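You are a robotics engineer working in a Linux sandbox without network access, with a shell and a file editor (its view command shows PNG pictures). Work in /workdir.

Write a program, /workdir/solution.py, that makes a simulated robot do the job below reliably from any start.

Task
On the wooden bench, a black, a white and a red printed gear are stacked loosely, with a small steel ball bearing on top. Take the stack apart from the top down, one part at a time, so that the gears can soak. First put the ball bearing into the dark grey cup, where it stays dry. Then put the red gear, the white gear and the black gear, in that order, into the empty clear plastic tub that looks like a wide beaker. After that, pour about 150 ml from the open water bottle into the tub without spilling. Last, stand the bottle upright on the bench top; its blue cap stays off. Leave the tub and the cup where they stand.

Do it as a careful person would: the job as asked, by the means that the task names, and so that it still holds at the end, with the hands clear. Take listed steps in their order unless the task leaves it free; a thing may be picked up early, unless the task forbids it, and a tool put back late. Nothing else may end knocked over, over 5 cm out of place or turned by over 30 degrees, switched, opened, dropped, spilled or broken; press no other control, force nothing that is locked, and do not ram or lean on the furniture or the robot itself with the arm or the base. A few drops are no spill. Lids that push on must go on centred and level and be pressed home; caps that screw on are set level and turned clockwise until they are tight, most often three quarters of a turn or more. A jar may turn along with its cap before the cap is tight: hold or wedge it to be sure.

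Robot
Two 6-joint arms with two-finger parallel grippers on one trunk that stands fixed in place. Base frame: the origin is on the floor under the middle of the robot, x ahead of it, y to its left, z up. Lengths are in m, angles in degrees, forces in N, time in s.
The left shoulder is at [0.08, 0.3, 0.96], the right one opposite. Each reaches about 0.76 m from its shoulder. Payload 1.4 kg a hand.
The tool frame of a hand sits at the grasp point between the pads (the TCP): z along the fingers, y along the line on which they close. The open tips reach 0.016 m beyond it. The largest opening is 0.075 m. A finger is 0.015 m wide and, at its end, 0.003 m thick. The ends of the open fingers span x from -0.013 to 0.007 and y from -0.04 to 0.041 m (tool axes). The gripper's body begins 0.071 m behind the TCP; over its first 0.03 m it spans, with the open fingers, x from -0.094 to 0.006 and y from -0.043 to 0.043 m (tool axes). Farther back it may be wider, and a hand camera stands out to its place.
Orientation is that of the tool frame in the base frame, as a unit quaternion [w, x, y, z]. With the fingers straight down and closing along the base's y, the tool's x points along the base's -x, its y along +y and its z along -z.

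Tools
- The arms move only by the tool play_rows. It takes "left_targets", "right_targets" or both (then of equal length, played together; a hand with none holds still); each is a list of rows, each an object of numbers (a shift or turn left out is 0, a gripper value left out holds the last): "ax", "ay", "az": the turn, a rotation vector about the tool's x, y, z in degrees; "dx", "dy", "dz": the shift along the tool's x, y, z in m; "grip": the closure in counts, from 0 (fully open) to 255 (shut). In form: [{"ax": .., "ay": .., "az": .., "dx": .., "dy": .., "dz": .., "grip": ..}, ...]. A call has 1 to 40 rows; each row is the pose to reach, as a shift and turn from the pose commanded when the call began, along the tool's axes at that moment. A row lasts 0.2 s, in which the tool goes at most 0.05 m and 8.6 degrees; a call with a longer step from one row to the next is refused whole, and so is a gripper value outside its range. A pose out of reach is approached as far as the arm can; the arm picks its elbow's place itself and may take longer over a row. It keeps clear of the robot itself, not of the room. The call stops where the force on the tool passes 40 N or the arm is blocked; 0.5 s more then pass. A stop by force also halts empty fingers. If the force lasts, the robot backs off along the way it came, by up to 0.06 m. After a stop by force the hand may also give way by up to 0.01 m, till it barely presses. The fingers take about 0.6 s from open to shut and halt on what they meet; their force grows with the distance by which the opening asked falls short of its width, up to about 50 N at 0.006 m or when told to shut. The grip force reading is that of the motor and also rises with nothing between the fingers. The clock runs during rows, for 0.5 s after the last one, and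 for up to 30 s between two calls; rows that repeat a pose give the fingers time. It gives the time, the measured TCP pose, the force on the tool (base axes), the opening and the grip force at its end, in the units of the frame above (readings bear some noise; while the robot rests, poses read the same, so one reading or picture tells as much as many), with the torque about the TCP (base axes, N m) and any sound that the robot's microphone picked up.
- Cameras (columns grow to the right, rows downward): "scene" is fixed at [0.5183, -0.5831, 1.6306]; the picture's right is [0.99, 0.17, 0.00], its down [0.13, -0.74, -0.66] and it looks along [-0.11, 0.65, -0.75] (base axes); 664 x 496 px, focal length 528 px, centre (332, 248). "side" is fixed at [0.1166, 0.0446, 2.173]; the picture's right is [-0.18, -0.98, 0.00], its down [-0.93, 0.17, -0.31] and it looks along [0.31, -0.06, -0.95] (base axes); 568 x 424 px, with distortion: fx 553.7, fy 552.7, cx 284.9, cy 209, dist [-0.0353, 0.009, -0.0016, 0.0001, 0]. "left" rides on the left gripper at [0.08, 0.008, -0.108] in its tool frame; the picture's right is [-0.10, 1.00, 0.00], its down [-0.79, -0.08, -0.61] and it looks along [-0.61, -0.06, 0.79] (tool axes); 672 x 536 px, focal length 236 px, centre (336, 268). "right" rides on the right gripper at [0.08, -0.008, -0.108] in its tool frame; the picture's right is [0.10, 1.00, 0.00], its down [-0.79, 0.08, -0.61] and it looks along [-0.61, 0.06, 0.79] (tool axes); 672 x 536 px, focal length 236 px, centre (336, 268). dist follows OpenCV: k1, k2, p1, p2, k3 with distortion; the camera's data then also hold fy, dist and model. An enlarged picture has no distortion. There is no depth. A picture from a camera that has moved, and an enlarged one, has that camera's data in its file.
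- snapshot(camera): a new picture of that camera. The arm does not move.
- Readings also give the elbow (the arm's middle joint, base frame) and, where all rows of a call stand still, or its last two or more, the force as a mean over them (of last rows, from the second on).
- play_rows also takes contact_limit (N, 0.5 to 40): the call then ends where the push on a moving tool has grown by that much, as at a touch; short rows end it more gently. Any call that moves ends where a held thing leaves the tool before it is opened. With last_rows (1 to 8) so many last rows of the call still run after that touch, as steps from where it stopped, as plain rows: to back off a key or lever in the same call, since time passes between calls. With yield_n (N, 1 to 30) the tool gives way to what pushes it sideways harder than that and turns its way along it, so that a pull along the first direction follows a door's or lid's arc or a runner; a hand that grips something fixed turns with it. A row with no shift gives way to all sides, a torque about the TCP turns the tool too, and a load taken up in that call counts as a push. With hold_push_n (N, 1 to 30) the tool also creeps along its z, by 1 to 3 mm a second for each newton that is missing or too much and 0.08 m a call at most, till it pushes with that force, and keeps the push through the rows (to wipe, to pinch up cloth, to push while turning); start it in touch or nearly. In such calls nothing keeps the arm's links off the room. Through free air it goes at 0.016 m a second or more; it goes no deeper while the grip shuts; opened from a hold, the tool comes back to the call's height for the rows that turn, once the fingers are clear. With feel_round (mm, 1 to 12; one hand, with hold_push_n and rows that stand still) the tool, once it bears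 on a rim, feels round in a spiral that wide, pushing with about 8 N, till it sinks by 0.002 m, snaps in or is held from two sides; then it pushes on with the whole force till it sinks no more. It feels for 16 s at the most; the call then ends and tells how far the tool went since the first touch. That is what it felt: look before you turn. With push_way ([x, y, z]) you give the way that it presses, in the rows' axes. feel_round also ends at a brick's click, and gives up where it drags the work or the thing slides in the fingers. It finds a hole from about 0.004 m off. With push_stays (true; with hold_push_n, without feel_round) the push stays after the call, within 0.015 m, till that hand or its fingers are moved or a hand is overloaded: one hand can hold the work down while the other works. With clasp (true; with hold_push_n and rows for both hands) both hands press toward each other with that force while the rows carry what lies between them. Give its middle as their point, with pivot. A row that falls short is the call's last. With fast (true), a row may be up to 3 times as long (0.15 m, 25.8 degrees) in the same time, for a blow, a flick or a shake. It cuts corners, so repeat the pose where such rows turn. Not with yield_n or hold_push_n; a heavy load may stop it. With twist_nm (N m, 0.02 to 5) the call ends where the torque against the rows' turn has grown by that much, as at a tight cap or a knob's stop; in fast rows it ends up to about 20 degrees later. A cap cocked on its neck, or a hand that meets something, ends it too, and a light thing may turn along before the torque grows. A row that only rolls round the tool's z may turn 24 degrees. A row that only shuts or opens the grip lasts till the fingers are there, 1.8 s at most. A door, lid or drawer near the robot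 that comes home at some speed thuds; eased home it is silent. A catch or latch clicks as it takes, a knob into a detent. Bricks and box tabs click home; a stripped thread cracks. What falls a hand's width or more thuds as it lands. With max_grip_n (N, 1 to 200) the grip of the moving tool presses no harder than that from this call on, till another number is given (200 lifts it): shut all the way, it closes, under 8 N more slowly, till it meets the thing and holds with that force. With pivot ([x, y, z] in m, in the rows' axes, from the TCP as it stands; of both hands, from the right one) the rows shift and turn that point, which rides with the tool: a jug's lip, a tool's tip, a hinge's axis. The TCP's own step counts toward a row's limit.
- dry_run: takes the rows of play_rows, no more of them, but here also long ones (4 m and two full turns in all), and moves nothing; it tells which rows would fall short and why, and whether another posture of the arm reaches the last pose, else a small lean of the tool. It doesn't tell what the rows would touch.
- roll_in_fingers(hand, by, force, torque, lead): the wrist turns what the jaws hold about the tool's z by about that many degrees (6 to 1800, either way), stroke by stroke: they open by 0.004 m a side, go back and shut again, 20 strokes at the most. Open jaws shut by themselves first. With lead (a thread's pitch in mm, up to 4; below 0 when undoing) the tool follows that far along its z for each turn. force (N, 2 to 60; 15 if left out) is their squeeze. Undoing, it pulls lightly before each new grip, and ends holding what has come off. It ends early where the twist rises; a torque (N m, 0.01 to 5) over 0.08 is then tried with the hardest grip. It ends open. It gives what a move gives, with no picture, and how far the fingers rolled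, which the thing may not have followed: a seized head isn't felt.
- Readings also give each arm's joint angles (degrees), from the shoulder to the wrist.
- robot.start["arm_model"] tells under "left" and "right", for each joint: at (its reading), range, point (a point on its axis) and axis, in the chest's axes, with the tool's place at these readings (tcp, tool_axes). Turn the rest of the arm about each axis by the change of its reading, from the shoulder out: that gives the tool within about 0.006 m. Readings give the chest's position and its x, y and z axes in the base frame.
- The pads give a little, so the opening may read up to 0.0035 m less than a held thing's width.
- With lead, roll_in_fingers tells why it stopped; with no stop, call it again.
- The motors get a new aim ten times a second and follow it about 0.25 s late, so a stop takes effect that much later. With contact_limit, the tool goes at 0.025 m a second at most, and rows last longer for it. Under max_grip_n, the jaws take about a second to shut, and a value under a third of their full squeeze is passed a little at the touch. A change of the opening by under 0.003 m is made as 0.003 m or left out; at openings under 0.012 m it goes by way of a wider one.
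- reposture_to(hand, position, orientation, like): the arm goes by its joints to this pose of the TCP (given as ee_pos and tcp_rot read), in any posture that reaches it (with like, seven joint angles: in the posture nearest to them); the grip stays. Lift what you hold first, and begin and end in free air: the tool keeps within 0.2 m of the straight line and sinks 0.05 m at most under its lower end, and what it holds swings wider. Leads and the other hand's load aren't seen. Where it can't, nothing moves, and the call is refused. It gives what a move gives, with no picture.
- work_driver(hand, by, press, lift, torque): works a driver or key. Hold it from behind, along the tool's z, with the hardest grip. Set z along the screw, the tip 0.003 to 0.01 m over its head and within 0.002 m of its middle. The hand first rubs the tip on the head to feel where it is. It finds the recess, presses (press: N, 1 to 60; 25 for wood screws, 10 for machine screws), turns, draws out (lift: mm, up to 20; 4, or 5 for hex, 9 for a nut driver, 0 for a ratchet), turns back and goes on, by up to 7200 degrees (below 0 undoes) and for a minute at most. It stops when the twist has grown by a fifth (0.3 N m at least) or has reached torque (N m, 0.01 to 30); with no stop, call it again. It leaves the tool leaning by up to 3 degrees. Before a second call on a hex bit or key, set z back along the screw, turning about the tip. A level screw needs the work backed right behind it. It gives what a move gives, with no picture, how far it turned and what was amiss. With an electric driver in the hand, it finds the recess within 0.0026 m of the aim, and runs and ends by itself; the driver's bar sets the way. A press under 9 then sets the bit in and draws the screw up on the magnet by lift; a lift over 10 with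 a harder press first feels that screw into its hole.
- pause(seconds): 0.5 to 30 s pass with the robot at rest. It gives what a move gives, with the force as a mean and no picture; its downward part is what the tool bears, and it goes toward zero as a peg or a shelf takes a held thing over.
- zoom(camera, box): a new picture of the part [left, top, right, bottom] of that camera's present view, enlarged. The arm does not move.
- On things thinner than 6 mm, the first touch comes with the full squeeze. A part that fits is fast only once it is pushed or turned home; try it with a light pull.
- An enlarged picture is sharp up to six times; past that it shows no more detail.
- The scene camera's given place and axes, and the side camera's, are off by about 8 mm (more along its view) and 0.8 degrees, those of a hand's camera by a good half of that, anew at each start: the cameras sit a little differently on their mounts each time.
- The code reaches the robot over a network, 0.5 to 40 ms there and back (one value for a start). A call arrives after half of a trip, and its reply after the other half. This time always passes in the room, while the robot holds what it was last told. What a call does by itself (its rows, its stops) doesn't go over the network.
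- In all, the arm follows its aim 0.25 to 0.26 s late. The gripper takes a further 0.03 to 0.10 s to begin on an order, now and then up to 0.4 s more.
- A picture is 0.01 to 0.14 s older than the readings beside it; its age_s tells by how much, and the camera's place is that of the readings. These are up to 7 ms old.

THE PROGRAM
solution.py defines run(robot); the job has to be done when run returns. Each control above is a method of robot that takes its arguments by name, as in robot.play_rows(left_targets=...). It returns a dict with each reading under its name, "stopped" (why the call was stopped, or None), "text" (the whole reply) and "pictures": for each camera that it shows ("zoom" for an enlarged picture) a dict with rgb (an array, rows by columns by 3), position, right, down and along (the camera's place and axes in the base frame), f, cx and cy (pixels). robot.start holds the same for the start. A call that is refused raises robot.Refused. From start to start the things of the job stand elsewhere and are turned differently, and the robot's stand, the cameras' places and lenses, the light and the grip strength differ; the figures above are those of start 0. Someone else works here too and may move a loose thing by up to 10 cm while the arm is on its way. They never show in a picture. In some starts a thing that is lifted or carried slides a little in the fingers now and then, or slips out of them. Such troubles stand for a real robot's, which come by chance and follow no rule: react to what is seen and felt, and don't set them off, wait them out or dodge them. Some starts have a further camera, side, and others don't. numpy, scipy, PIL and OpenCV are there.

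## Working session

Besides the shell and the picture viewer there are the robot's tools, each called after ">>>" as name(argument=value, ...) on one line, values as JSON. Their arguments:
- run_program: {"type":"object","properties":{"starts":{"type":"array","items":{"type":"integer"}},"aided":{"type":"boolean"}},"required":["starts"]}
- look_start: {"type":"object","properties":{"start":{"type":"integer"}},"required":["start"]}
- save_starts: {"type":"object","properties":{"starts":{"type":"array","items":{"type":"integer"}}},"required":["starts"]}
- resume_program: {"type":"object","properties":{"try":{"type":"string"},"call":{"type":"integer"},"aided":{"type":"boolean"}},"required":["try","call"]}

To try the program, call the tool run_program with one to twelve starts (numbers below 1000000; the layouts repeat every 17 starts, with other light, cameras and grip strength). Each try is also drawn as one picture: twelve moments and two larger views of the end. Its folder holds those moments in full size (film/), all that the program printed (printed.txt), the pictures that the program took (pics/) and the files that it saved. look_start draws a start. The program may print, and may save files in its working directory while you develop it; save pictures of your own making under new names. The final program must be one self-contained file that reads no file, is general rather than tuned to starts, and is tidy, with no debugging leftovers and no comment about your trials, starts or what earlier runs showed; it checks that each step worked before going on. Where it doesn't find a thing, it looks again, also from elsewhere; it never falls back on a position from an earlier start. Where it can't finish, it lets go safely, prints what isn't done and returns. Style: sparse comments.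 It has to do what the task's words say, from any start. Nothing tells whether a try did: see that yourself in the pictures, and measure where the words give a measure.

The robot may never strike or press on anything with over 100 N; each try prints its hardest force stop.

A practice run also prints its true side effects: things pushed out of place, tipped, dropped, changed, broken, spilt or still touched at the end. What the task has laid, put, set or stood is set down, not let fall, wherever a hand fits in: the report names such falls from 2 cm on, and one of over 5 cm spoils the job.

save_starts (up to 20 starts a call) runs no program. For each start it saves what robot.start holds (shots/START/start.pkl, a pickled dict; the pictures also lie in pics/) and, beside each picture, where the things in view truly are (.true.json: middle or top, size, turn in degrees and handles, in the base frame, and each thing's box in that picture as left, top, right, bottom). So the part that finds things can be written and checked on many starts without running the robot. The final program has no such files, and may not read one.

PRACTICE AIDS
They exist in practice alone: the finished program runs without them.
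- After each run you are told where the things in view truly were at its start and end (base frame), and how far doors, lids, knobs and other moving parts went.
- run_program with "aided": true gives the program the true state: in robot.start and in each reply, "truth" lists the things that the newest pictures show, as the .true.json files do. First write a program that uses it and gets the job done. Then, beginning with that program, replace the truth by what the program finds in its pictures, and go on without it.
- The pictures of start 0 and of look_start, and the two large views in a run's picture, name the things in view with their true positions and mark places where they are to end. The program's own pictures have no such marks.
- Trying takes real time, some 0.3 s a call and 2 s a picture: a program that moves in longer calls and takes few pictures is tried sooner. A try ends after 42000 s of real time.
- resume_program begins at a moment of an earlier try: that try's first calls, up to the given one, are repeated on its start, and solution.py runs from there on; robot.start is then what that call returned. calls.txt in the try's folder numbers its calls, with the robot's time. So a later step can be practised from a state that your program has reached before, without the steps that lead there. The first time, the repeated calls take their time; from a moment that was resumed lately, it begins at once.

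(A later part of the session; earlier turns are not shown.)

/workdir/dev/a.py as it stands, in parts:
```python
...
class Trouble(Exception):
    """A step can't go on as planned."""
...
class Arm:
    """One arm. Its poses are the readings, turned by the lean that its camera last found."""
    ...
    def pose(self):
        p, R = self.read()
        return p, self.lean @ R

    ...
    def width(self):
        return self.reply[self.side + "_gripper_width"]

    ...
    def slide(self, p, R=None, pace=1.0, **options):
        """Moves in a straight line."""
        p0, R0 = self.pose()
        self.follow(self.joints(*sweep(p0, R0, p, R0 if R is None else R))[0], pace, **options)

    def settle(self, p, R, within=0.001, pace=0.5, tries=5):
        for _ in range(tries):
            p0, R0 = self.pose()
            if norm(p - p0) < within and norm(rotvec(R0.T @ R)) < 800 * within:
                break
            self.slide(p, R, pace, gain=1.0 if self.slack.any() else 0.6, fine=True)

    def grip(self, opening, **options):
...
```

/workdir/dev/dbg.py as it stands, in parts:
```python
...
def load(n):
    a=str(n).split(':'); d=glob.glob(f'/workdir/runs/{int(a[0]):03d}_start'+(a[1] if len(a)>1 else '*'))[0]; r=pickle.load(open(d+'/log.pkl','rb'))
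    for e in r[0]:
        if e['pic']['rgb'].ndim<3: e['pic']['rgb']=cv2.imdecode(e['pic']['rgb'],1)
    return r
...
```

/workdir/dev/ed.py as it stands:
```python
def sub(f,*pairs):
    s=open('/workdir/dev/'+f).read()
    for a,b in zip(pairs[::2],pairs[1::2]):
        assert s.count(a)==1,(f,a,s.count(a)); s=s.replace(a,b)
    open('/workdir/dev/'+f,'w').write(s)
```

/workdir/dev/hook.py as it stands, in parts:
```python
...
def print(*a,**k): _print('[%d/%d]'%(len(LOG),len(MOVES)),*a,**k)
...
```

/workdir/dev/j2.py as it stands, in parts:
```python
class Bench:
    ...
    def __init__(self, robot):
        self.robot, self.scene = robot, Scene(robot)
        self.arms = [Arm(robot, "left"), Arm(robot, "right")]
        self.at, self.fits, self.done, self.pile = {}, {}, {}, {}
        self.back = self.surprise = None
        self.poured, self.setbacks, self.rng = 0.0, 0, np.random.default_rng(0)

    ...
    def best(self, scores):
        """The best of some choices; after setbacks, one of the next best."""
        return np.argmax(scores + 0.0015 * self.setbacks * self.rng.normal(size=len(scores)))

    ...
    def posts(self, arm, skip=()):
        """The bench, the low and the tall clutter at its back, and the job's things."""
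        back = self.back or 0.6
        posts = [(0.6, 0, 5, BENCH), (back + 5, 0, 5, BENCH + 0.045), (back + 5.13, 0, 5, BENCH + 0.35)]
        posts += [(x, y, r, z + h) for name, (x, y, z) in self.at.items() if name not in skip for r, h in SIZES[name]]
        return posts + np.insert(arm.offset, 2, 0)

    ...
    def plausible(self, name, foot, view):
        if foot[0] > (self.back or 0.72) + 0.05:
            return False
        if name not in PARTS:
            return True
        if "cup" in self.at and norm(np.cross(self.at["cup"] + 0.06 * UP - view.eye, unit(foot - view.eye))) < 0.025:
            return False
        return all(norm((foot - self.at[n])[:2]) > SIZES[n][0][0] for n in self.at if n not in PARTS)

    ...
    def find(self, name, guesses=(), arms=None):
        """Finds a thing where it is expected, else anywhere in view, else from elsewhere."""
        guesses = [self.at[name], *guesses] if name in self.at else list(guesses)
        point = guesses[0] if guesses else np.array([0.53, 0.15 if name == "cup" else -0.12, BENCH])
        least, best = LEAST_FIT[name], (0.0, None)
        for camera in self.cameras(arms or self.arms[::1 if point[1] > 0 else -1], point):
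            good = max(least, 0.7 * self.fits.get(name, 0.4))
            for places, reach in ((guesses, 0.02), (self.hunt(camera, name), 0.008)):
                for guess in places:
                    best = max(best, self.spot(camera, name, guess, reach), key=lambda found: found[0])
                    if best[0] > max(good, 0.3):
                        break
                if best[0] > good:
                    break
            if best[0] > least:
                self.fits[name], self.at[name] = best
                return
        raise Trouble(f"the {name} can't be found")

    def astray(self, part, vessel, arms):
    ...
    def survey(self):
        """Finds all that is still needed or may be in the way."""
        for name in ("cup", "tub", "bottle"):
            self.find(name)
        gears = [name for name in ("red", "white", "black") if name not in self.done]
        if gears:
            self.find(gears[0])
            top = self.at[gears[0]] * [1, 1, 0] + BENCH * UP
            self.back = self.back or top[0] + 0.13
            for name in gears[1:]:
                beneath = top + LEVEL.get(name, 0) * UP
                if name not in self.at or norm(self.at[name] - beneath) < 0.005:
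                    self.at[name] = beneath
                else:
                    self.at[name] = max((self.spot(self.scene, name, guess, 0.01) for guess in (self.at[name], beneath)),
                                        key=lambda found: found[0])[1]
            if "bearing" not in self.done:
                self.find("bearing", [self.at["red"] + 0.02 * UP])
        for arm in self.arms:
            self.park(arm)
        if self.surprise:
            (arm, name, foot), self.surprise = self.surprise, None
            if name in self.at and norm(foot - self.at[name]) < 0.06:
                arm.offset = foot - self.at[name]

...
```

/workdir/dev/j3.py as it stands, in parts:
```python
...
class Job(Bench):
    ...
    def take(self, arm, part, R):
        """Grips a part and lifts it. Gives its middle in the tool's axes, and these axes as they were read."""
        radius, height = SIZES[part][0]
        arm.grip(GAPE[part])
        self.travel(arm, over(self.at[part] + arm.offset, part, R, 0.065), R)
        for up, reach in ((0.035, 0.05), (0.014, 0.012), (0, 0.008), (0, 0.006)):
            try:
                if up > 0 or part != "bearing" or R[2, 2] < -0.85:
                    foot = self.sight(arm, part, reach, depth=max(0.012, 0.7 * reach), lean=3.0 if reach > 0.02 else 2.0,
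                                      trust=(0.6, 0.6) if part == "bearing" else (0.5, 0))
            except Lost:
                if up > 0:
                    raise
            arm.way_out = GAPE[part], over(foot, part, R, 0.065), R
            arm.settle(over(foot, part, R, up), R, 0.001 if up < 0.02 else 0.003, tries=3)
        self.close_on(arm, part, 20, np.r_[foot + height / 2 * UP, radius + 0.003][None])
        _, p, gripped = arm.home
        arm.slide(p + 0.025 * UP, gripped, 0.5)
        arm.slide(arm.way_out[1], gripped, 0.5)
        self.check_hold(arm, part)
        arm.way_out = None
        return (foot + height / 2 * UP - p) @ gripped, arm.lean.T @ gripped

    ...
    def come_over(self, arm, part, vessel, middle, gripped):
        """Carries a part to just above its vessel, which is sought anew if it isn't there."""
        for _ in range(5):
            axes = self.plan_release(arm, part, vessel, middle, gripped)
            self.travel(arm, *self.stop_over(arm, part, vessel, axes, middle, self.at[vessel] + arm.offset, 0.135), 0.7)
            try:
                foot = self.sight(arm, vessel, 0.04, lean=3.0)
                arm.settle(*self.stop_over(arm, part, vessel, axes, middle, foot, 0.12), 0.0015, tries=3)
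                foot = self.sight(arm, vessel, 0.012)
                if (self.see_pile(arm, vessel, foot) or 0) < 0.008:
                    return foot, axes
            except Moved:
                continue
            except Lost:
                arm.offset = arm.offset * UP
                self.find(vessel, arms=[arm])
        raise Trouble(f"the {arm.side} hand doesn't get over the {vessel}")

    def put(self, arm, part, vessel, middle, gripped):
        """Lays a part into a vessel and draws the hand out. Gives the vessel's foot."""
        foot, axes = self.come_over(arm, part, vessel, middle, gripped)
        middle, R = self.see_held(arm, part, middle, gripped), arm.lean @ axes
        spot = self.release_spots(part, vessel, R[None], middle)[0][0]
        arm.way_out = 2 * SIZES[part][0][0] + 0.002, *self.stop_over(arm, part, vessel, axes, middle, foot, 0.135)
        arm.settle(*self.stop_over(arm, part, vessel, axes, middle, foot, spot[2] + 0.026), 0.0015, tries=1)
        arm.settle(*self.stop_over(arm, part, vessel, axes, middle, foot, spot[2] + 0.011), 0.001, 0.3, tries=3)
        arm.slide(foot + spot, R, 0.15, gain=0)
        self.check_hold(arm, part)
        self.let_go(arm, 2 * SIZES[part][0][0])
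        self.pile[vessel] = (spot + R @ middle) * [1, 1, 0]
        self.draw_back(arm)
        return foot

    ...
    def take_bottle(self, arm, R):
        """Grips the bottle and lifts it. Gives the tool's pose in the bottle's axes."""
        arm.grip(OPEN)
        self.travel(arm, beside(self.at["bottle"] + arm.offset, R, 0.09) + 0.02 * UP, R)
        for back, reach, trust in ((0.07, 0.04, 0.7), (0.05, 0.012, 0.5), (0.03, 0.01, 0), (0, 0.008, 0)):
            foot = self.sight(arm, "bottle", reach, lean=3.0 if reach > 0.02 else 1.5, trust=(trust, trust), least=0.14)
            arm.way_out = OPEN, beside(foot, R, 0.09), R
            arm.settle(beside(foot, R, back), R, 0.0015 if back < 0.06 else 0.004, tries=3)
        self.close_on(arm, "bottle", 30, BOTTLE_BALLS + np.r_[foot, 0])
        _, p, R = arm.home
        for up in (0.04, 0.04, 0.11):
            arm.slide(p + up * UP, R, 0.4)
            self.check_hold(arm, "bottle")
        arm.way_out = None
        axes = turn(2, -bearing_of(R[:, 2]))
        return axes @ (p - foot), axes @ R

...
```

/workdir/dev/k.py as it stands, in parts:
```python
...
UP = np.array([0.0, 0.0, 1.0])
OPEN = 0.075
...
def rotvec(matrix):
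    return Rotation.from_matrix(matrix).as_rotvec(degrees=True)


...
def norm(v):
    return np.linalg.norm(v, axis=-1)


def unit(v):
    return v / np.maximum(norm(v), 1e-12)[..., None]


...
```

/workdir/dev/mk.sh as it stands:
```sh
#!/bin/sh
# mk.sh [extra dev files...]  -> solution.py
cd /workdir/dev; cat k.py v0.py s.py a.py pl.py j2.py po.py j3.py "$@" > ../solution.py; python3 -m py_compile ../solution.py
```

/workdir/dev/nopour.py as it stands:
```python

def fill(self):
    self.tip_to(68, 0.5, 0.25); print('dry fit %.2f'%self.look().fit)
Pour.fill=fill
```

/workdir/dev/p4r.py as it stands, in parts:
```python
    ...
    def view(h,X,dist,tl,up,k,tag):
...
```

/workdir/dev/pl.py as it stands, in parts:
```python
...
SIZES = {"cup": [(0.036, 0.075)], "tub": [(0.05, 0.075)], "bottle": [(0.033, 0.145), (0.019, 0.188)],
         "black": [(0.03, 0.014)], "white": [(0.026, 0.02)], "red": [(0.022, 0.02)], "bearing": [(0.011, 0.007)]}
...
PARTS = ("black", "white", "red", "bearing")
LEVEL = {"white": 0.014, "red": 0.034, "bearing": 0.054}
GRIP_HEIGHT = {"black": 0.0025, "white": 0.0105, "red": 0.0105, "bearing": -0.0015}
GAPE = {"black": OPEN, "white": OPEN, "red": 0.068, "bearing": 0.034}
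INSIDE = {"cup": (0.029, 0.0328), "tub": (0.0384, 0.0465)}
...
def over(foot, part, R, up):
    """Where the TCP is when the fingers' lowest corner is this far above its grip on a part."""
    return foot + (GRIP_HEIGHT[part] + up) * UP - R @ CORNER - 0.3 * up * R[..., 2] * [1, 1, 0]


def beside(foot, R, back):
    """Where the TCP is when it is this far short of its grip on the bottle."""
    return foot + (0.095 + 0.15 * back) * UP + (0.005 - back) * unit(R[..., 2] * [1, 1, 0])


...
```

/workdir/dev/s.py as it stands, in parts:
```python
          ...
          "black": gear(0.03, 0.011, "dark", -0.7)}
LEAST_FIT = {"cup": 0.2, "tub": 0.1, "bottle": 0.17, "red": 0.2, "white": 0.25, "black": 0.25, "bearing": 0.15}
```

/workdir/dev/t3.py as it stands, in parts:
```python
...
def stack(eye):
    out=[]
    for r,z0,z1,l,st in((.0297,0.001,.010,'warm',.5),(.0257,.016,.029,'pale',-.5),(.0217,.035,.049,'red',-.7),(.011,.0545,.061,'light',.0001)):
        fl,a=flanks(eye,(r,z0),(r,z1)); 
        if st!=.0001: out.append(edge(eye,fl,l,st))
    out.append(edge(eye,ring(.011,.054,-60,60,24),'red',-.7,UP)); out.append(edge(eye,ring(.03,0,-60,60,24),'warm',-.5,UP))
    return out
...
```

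```bash
cd /workdir/dev; cat > t46.py <<'E'
import sys,glob,pickle,collections,numpy as np
D=collections.defaultdict(list)
for run in sys.argv[1:]:
  for d in sorted(glob.glob('/workdir/runs/%03d_*'%int(run))):
    try: L,M,S=pickle.load(open(d+'/log.pkl','rb'))
    except Exception: continue
    if d.endswith('201'): L=L[:44]
    for e in L:
        for n,g,f,A,s in e.get('fits',[]):
            t=e['tag'].split()[0] if e['tag'].strip() else ''
            if t in('find','take','come_over','see_held','see_pile','take_bottle','line_up'): D[t,n,e['cam']=='scene'].append((s,np.linalg.norm(f-g)))
for k,v in sorted(D.items()):
    v=np.array(v); print(k,len(v),'low',(np.sort(v[:,0])[:6]*100).round().astype(int),'med %.0f'%(100*np.median(v[:,0])),'far',(np.sort(v[:,1])[-4:]*1000).round().astype(int))
E
python3 t46.py 20 21 24 25 26 27
```

```text
('come_over', 'cup', False) 48 low [36 38 38 38 38 38] med 40 far [8 8 8 9]
('come_over', 'tub', False) 153 low [7 8 8 8 8 8] med 35 far [37 47 47 76]
('find', 'bearing', True) 33 low [34 49 50 50 50 50] med 53 far [13 14 14 15]
('find', 'black', True) 24 low [30 42 43 43 44 46] med 47 far [21 21 21 28]
('find', 'bottle', True) 149 low [29 30 30 30 30 30] med 39 far [42 42 42 54]
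('find', 'cup', True) 142 low [35 35 35 36 36 36] med 40 far [36 37 37 37]
('find', 'red', True) 72 low [ 6  8  9 10 10 25] med 33 far [30 30 37 37]
('find', 'tub', False) 64 low [5 5 5 5 5 5] med 8 far [61 71 88 99]
('find', 'tub', True) 249 low [1 1 2 3 4 5] med 18 far [46 46 55 63]
('find', 'white', True) 27 low [31 33 35 35 35 35] med 43 far [26 55 55 59]
('line_up', 'tub', False) 17 low [32 33 33 33 33 33] med 35 far [28 28 30 30]
('see_held', 'bearing', False) 24 low [ 6  7  8  8 11 14] med 33 far [3 5 5 6]
('see_held', 'black', False) 22 low [36 37 39 41 42 42] med 44 far [4 5 6 6]
('see_held', 'red', False) 23 low [39 41 41 41 41 42] med 45 far [3 4 4 4]
('see_held', 'white', False) 22 low [21 25 25 28 29 32] med 37 far [ 5  6  7 11]
('see_pile', 'black', False) 20 low [19 22 35 41 41 42] med 46 far [16 17 17 19]
('see_pile', 'red', False) 31 low [26 28 29 29 29 29] med 30 far [16 17 19 19]
('see_pile', 'white', False) 32 low [14 29 30 30 31 31] med 34 far [17 17 17 17]
('take', 'bearing', False) 100 low [ 8  9 10 15 15 16] med 47 far [35 37 38 43]
('take', 'black', False) 96 low [46 46 47 47 47 47] med 49 far [13 15 15 19]
('take', 'red', False) 96 low [38 39 40 40 40 40] med 47 far [23 29 30 31]
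('take', 'white', False) 108 low [41 45 46 47 47 48] med 54 far [10 10 12 19]
('take_bottle', 'bottle', False) 70 low [26 26 27 27 28 29] med 31 far [23 25 27 31]
```

```bash
cd /workdir/dev; python3 t46.py 26 27 | grep -v take_b; python3 lm.py 25:101 | cut -c1-900
```

```text
('come_over', 'cup', False) 26 low [38 38 38 39 39 39] med 40 far [7 7 8 8]
('come_over', 'tub', False) 72 low [29 29 29 29 30 30] med 36 far [12 13 14 16]
('find', 'bearing', True) 13 low [34 49 50 50 52 53] med 53 far [ 8 11 12 13]
('find', 'black', True) 12 low [30 42 43 43 46 47] med 47 far [10 15 17 21]
('find', 'bottle', True) 74 low [29 30 30 30 30 31] med 40 far [30 32 34 42]
('find', 'cup', True) 66 low [35 36 36 36 36 36] med 40 far [28 28 29 30]
('find', 'red', True) 31 low [ 6 25 26 29 30 30] med 33 far [23 25 25 29]
('find', 'tub', False) 5 low [39 40 41 43 43] med 41 far [3 3 3 4]
('find', 'tub', True) 95 low [5 5 5 6 6 6] med 26 far [35 36 37 41]
('find', 'white', True) 12 low [31 33 41 44 46 47] med 48 far [12 17 17 26]
('line_up', 'tub', False) 12 low [32 33 33 34 35 36] med 36 far [25 28 28 30]
('see_held', 'bearing', False) 13 low [ 6  8 11 17 24 29] med 31 far [3 3 5 5]
('see_held', 'black', False) 12 low [36 37 39 42 43 44] med 44 far [4 4 5 6]
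('see_held', 'red', False) 12 low [39 41 41 42 42 43] med 44 far [3 3 4 4]
('see_held', 'white', False) 12 low [21 25 28 29 32 32] med 33 far [ 5  6  7 11]
('see_pile', 'black', False) 20 low [19 22 35 41 41 42] med 46 far [16 17 17 19]
('see_pile', 'red', False) 20 low [26 28 29 29 29 29] med 30 far [15 15 19 19]
('see_pile', 'white', False) 20 low [31 32 32 33 33 33] med 35 far [16 16 17 17]
('take', 'bearing', False) 32 low [34 36 44 45 45 46] med 48 far [24 25 28 35]
('take', 'black', False) 48 low [46 47 47 47 48 48] med 50 far [12 12 15 19]
('take', 'red', False) 52 low [39 40 40 40 41 42] med 47 far [23 29 30 31]
('take', 'white', False) 48 low [46 47 48 50 50 51] med 55 far [ 8  9  9 19]
| 0 l:find_fingers  - | 1 r:find_fingers  - | 2 s:hunt cup - | 3 s:find cup 40(10) | 4 s:hunt tub - | 5 s:find tub 36(15) | 6 s:hunt bottle - | 7 s:find bottle 31(14) | 8 s:hunt red - | 9 s:find red 35(15) | 10 s:find bearing 50 | 11 l:take bearing 49(20) 35 16(24) | 14 s:find cup 40(8) | 15 s:find tub 33(13) | 16 s:find bottle 30(13) | 17 s:find red 35 | 18 s:find bearing 50 | 19 l:take bearing 50(7) 42 34 15(38) | 23 s:find cup 40(10) | 24 s:find tub 34(11) | 25 s:find bottle 30(14) | 26 s:find red 34 | 27 s:find bearing 51 | 28 l:take bearing 48(8) 36 9(43) | 31 s:find cup 40(10) | 32 s:find tub 34(18) | 33 s:find bottle 30(13) | 34 s:find red 33(6) | 35 s:find bearing 50 | 36 l:take bearing 49(7) 36 8(37) | 39 s:find cup 40(10) | 40 s:find tub 34(11) | 41 s:find bottle 30(13) | 42 s:find red 33(6) | 43 s:find bearing 50 | 44 l:take bearing 49(8) 35 10(17) | 47 s:find cup 40(9) | 48 s
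```

```bash
cd /workdir/dev; cat > t47.py <<'E'
import sys,glob,pickle,collections,numpy as np
for run in sys.argv[2:]:
  for d in sorted(glob.glob('/workdir/runs/%03d_*'%int(run))):
    L,M,S=pickle.load(open(d+'/log.pkl','rb')); out=[]; last=-9
    for i,e in enumerate(L):
        if e['tag']=='find '+sys.argv[1]:
            n,g,f,A,s=e['fits'][0]; out.append(('| %d '%i if i>last+3 else '')+e['cam'][0]+'%.0f(%.0f)'%(100*s,1000*np.linalg.norm(f-g))); last=i
    print(d[-12:],*out)
E
python3 t47.py tub 26 27; python3 t47.py red 26 27 | cut -c1-150
```

```text
026_start101 | 5 s36(15) | 19 s34(11) | 32 s32(17) | 46 s29(15) | 60 s29(16) | 109 s19(26) s21(26) s6(9) s8(18)
/026_start72 | 5 s39(11) | 20 s39(19) | 33 s37(10) | 47 s34(17) | 61 s33(17) | 106 s21(12) s27(34) s9(41) s9(12)
/026_start86 | 5 s22(8) s12(35) s9(28) | 23 s21(6) | 36 s16(9) | 50 s19(2) | 64 s18(5) | 118 s12(13)
/026_start98 | 5 s30(11) s11(37) s11(34) | 21 s26(10) | 34 s25(11) | 48 s26(11) | 62 s24(11) | 104 s18(30)
027_start200 | 5 s7(6) s7(21) s5(33) r41(4) | 41 s6(25) s9(25) s6(18) s6(23) r43(3) | 62 s6(22) s8(22) s9(11) s8(14) r40(3) | 84 s5(28) s8(32) s7(20) s7(16) r39(3) | 106 s5(23) s6(8) s9(16) s6(30) r43(3)
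027_start201 | 5 s47(14) | 37 s46(16) | 45 s47(17) | 69 s46(16) | 87 s46(15) | 106 s47(13) | 123 s46(15)
027_start202 | 5 s37(24) | 35 s36(27) | 49 s36(22) | 65 s31(24) | 82 s31(26)
027_start203 | 5 s35(15) | 35 s35(5) | 51 s29(11) | 68 s29(8) | 89 s27(3)
027_start204 | 5 s48(15) | 35 s45(14) | 50 s44(15) | 67 s41(16) | 82 s40(14)
027_start205 | 5 s30(32) | 37 s28(36) | 53 s27(29) | 70 s19(5) s29(31) s11(19) s9(8) | 91 s23(31)
027_start206 | 5 s35(16) | 35 s34(19) | 51 s32(20) | 67 s32(15) | 84 s33(17)
027_start207 | 5 s28(27) s10(11) s6(14) | 39 s27(22) | 54 s26(22) | 70 s24(21) | 87 s23(21)
027_start208 | 5 s52(24) | 35 s50(25) | 51 s51(25) | 68 s51(28) | 85 s49(27)
026_start101 | 9 s35(15) | 21 s43(4)
/026_start72 | 9 s30(22) s30(13) | 22 s38(8)
/026_start86 | 11 s31(9) | 25 s40(3)
/026_start98 | 11 s31(14) | 23 s35(3)
027_start200 | 13 s25(5) s6(8) s26(15) | 48 s33(4)
027_start201 | 9 s29(25) s30(18) s30(15) | 39 s38(16) | 47 s14(18) s12(9) s13(14) s11(4) l6(48) l14(35) l14(47) l14(19) l23(59) l20(43) l20(54) l33(7)
027_start202 | 9 s30(12) | 37 s38(5)
027_start203 | 9 s34(8) | 37 s42(5)
027_start204 | 9 s33(13) | 37 s36(4)
027_start205 | 9 s31(29) | 39 s35(18)
027_start206 | 9 s33(21) | 37 s35(6)
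027_start207 | 11 s34(25) | 41 s40(14)
027_start208 | 9 s33(23) | 37 s36(21)
```

```bash
cd /workdir/dev; cat > /tmp/e4.py <<'E'
from ed import sub
sub('pl.py','''GRIP_HEIGHT = {"black": 0.0025, "white": 0.0105, "red": 0.0105, "bearing": -0.0015}''','''GRIP_HEIGHT = {"black": 0.001, "white": 0.0075, "red": 0.0075, "bearing": -0.0015}''',
'(0.095 + 0.15 * back)','(0.09 + 0.18 * back)')
sub('s.py','''LEAST_FIT = {"cup": 0.2, "tub": 0.1, "bottle": 0.17, "red": 0.2, "white": 0.25, "black": 0.25, "bearing": 0.15}''',
'''SURE_FIT = {"cup": 0.27, "tub": 0.16, "bottle": 0.23, "red": 0.22, "white": 0.28, "black": 0.28, "bearing": 0.26}''')
sub('a.py','''        for _ in range(tries):
            p0, R0 = self.pose()
            if norm(p - p0) < within and norm(rotvec(R0.T @ R)) < 800 * within:
                break
            self.slide(p, R, pace, gain=1.0 if self.slack.any() else 0.6, fine=True)
''','''        """Goes for a pose till it is read near enough, a little less strictly each time. Gives the miss."""
        for k in range(tries + 1):
            p0, R0 = self.pose()
            miss = max(norm(p - p0), norm(rotvec(R0.T @ R)) / 800)
            if k == tries or miss < within + 0.00025 * k:
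                return miss
            self.slide(p, R, pace, gain=1.0 if self.slack.any() else 0.6, fine=True)
''','''within=0.001, pace=0.5, tries=5):''','''within=0.001, pace=0.5, tries=3):''')
sub('j2.py','''        self.back = self.surprise = None
''','''        self.stack = self.surprise = None
''','''        back = self.back or 0.6
''','''        back = 0.6 if self.stack is None else self.stack[0] + 0.13
''','''        if foot[0] > (self.back or 0.72) + 0.05:
            return False
        if name not in PARTS:
            return True
        if "cup" in self.at and norm(np.cross(self.at["cup"] + 0.06 * UP - view.eye, unit(foot - view.eye))) < 0.025:
            return False
''','''        """Rules out the clutter, and parts that are far from the stack or seen in or through a vessel."""
        if foot[0] > (0.77 if self.stack is None else self.stack[0] + 0.18):
            return False
        if name not in PARTS:
            return True
        if self.stack is not None and norm(foot - self.stack) > 0.33:
            return False
        for vessel in INSIDE:
            if norm(np.cross(self.at[vessel] + 0.055 * UP - view.eye, unit(foot - view.eye))) < 0.7 * SIZES[vessel][0][0]:
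                return False
''','''        least, best = LEAST_FIT[name], (0.0, None)
''','''        sure, best = SURE_FIT[name], (0.0, None)
        good = max(sure, 0.7 * self.fits.get(name, 0.4))
''','''            good = max(least, 0.7 * self.fits.get(name, 0.4))
''','','''            if best[0] > least:
                self.fits[name], self.at[name] = best
                return
        raise Trouble(f"the {name} can't be found")
''','''            if best[0] > sure:
                break
        if best[0] < 0.75 * sure:
            raise Trouble(f"the {name} can't be found")
        self.fits[name], self.at[name] = best
''','''            self.back = self.back or top[0] + 0.13
''','''            self.stack = top if self.stack is None else self.stack
''')
sub('j3.py','''            arm.settle(over(foot, part, R, up), R, 0.001 if up < 0.02 else 0.003, tries=3)
''','''            miss = arm.settle(over(foot, part, R, up), R, 0.001 if up < 0.02 else 0.003, tries=10 if reach < 0.007 else 3)
        if miss > 0.0035:
            raise Trouble(f"the {arm.side} hand doesn't come to rest at the {part}")
''','0.12), 0.0015, tries=3)','0.12), 0.0015)','0.001, 0.3, tries=3)','0.001, 0.3, tries=7)','0.0015 if back < 0.06 else 0.004, tries=3)','0.0015 if back < 0.06 else 0.004)',
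'"bottle", 30,','"bottle", 40,')
E
PYTHONPATH=. python3 /tmp/e4.py
sed -i 's/J.back=L\[.stack.\]\[0\]+.13/J.stack=np.r_[L["stack"],BENCH]/' t5.py; sed -i 's/job.back=.*/job.stack=job.at["black"]/' t45.py
cat > drop.py <<'E'

# ---- staged troubles
import os
PLAN=[None]
_init=Job.__init__
def init(self,robot):
    _init(self,robot); STATE['job']=None; PLAN.append(self)
    rng=np.random.default_rng(int(robot.start['pictures']['scene']['rgb'].astype(np.int64).sum()))
    PLAN[0]=[PARTS[rng.integers(4)],('take','take2','come_over','come_over','put')[rng.integers(5)],rng.uniform(.3,.9)]
    print('stage',PLAN[0])
Job.__init__=init
_play=Arm.play
def play(self,rows,**o):
    if PLAN[0] and self.home and self.home[0]==PLAN[0][0] and 'dx' in rows[0]:
        f=sys._getframe(); names=[]
        while f: names.append(f.f_code.co_name); f=f.f_back
        phase=[n for n in names if n in('take','come_over','put')][:1]
        if phase==['take'] and PLAN[0][1]=='take2': PLAN[0][1]='take'
        elif phase==[PLAN[0][1]]:
            k=max(1,int(len(rows)*PLAN[0][2])); _play(self,rows[:k],**o); PLAN[0]=None
            _play(self,[{'grip':max(0,int(255*(1-(self.width()+.006)/OPEN)))}]); _play(self,[{'grip':255}]); print('dropped at',self.pose()[0]*1000)
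            return 'the held thing left the tool'
    return _play(self,rows,**o)
Arm.play=play
E
cat > hard.py <<'E'

_close=Job.close_on
def close_on(self,arm,name,force,balls):
    _close(self,arm,name,200 if name=='bottle' else force,balls)
    if name=='bottle': print('bottle grip',arm.reply[arm.side+'_grasp_force'],arm.width())
Job.close_on=close_on
E
./mk.sh hook.py; python3 t5.py | cut -c1-200; ./mk.sh nopour.py hard.py drop.py hook.py
```

```text
Traceback (most recent call last):
  File "/workdir/dev/t5.py", line 25, in <module>
    _,way,spin=J.plan_pour(a,hold); w=J.other(a); P=Pour(a,w,J.at['tub'],J.gap(),way,spin,hold); ps,Rs=P.poses(np.arange(0,101,10)); out+=" lip %s"%((place(ps,Rs,((1.1*NECK-hold[0])@hold[1])[None])[[8,9,10],0,2]-BENCH-.0135)*1000).round(); q,m=joints_for(a.side,ps,Rs)
                                                    ~~~~^^^^^^^^^^^^^^^^^^^^^^^^^^^^^^^^^^^^^^^
TypeError: Pour.__init__() missing 1 required positional argument: 'poured'
```

```bash
cd /workdir/dev; sed -i 's/way,spin,hold); ps/way,spin,hold,0); ps/' t5.py; ./mk.sh hook.py; python3 t5.py | cut -c1-200; ./mk.sh nopour.py hard.py drop.py hook.py
```

```text
 0 l38>23 f31 r30>30 f12 r35>32 f-2 r38>38 f-5 p   8 | r -25/68 sc 62 lip [97. 89. 83.] way 80/-20 m17 room 36 hand 36 | d340 el30  -80/52 m19 r126 clear 16 p2
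 1 l28>23 f31 l30>30 f12 l35>32 f-2 l38>38 f-5 p -42 | r  14/68 sc 63 lip [97. 89. 83.] way 90/-30 m19 room 36 hand 31 | d380 el42  -70/40 m13 r134 clear 15 p2
 2 l32>23 f31 r35>35 f15 r40>37 f3 r40>40 f-2 p  12 | r  73/68 sc 62 lip [97. 89. 83.] way 90/-20 m17 room 36 hand 36 | d340 el34  -80/48 m25 r141 clear 16 p2
 3 l28>23 f31 l30>30 f12 l35>32 f-2 l38>38 f-5 p -39 | r  14/68 sc 63 lip [97. 89. 83.] way 90/-30 m18 room 36 hand 31 | d380 el42  -70/40 m 9 r134 clear 16 p2
 4 l40>25 f32 r43>43 f24 r48>38 f3 r45>45 f1 p  21 | r   7/68 sc 64 lip [97. 89. 83.] way 90/-25 m18 room 36 hand 33 | d380 el34  -70/48 m15 r164 clear 16 p2
 5 r25>25 f32 r30>30 f12 r38>32 f-2 r38>38 f-5 p  22 | r  13/68 sc 65 lip [97. 89. 83.] way 90/-20 m17 room 36 hand 36 | d380 el42  -80/40 m 9 r142 clear 16 p2
 6 l28>23 f31 l38>38 f19 l38>35 f2 l38>38 f-5 p -39 | r  41/68 sc 63 lip [97. 89. 83.] way 90/-25 m15 room 36 hand 33 | d340 el34  -80/48 m14 r130 clear 16 p2
 7 l28>23 f31 r40>40 f22 r40>32 f-1 r38>38 f-5 p  17 | r -10/68 sc 64 lip [97. 89. 83.] way 90/-20 m17 room 36 hand 36 | d340 el34  -80/48 m21 r142 clear 16 p2
 8 l38>30 f34 r30>30 f12 r35>32 f-2 r38>38 f-5 p  16 | r  -1/68 sc 65 lip [97. 89. 83.] way 90/-20 m17 room 36 hand 36 | d380 el38  -70/44 m 9 r152 clear 16 p2
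 9 l25>23 f31 r30>30 f12 r35>32 f-2 r38>38 f-5 p  23 | r   6/68 sc 65 lip [97. 89. 83.] way 90/-20 m13 room 36 hand 36 | d340 el34  -80/48 m11 r132 clear 16 p2
10 l32>23 f31 r35>35 f15 r35>32 f-2 r38>38 f-5 p  22 | r   1/68 sc 64 lip [97. 89. 83.] way 90/-25 m19 room 36 hand 33 | d380 el34  -70/48 m20 r152 clear 16 p2
11 l25>23 f31 r30>30 f12 r38>32 f-2 r38>38 f-5 p  13 | r  14/68 sc 65 lip [97. 89. 83.] way 80/-15 m15 room 36 hand 38 | d380 el38  -80/44 m12 r152 clear 16 p2
12 l38>23 f31 l38>38 f19 l38>35 f2 l38>38 f-5 p -41 | r   1/68 sc 65 lip [97. 89. 83.] way 90/-20 m13 room 36 hand 36 | d380 el38  -70/44 m18 r152 clear 16 p2
13 l40>35 f36 l40>40 f22 l38>35 f2 l38>38 f-5 p -42 | r  11/68 sc 65 lip [97. 89. 83.] way 90/-20 m14 room 36 hand 36 | d380 el38  -70/44 m18 r152 clear 16 p2
14 l40>25 f32 r43>43 f24 r43>40 f5 r43>43 f-1 p  20 | r   4/68 sc 62 lip [97. 89. 83.] way 90/-35 m18 room 36 hand 29 | d420 el34  -60/48 m 8 r174 clear 16 p2
15 l32>25 f32 r35>35 f15 r35>32 f-2 r38>38 f-5 p  13 | r  -1/68 sc 65 lip [97. 89. 83.] way 90/-20 m14 room 36 hand 36 | d340 el30  -70/52 m14 r134 clear 16 p2
16 l43>25 f32 r43>43 f24 r43>32 f-1 r45>45 f1 p  19 | r   6/68 sc 66 lip [97. 89. 83.] way 90/-15 m14 room 36 hand 38 | d380 el38  -70/44 m12 r152 clear 16 p2
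```

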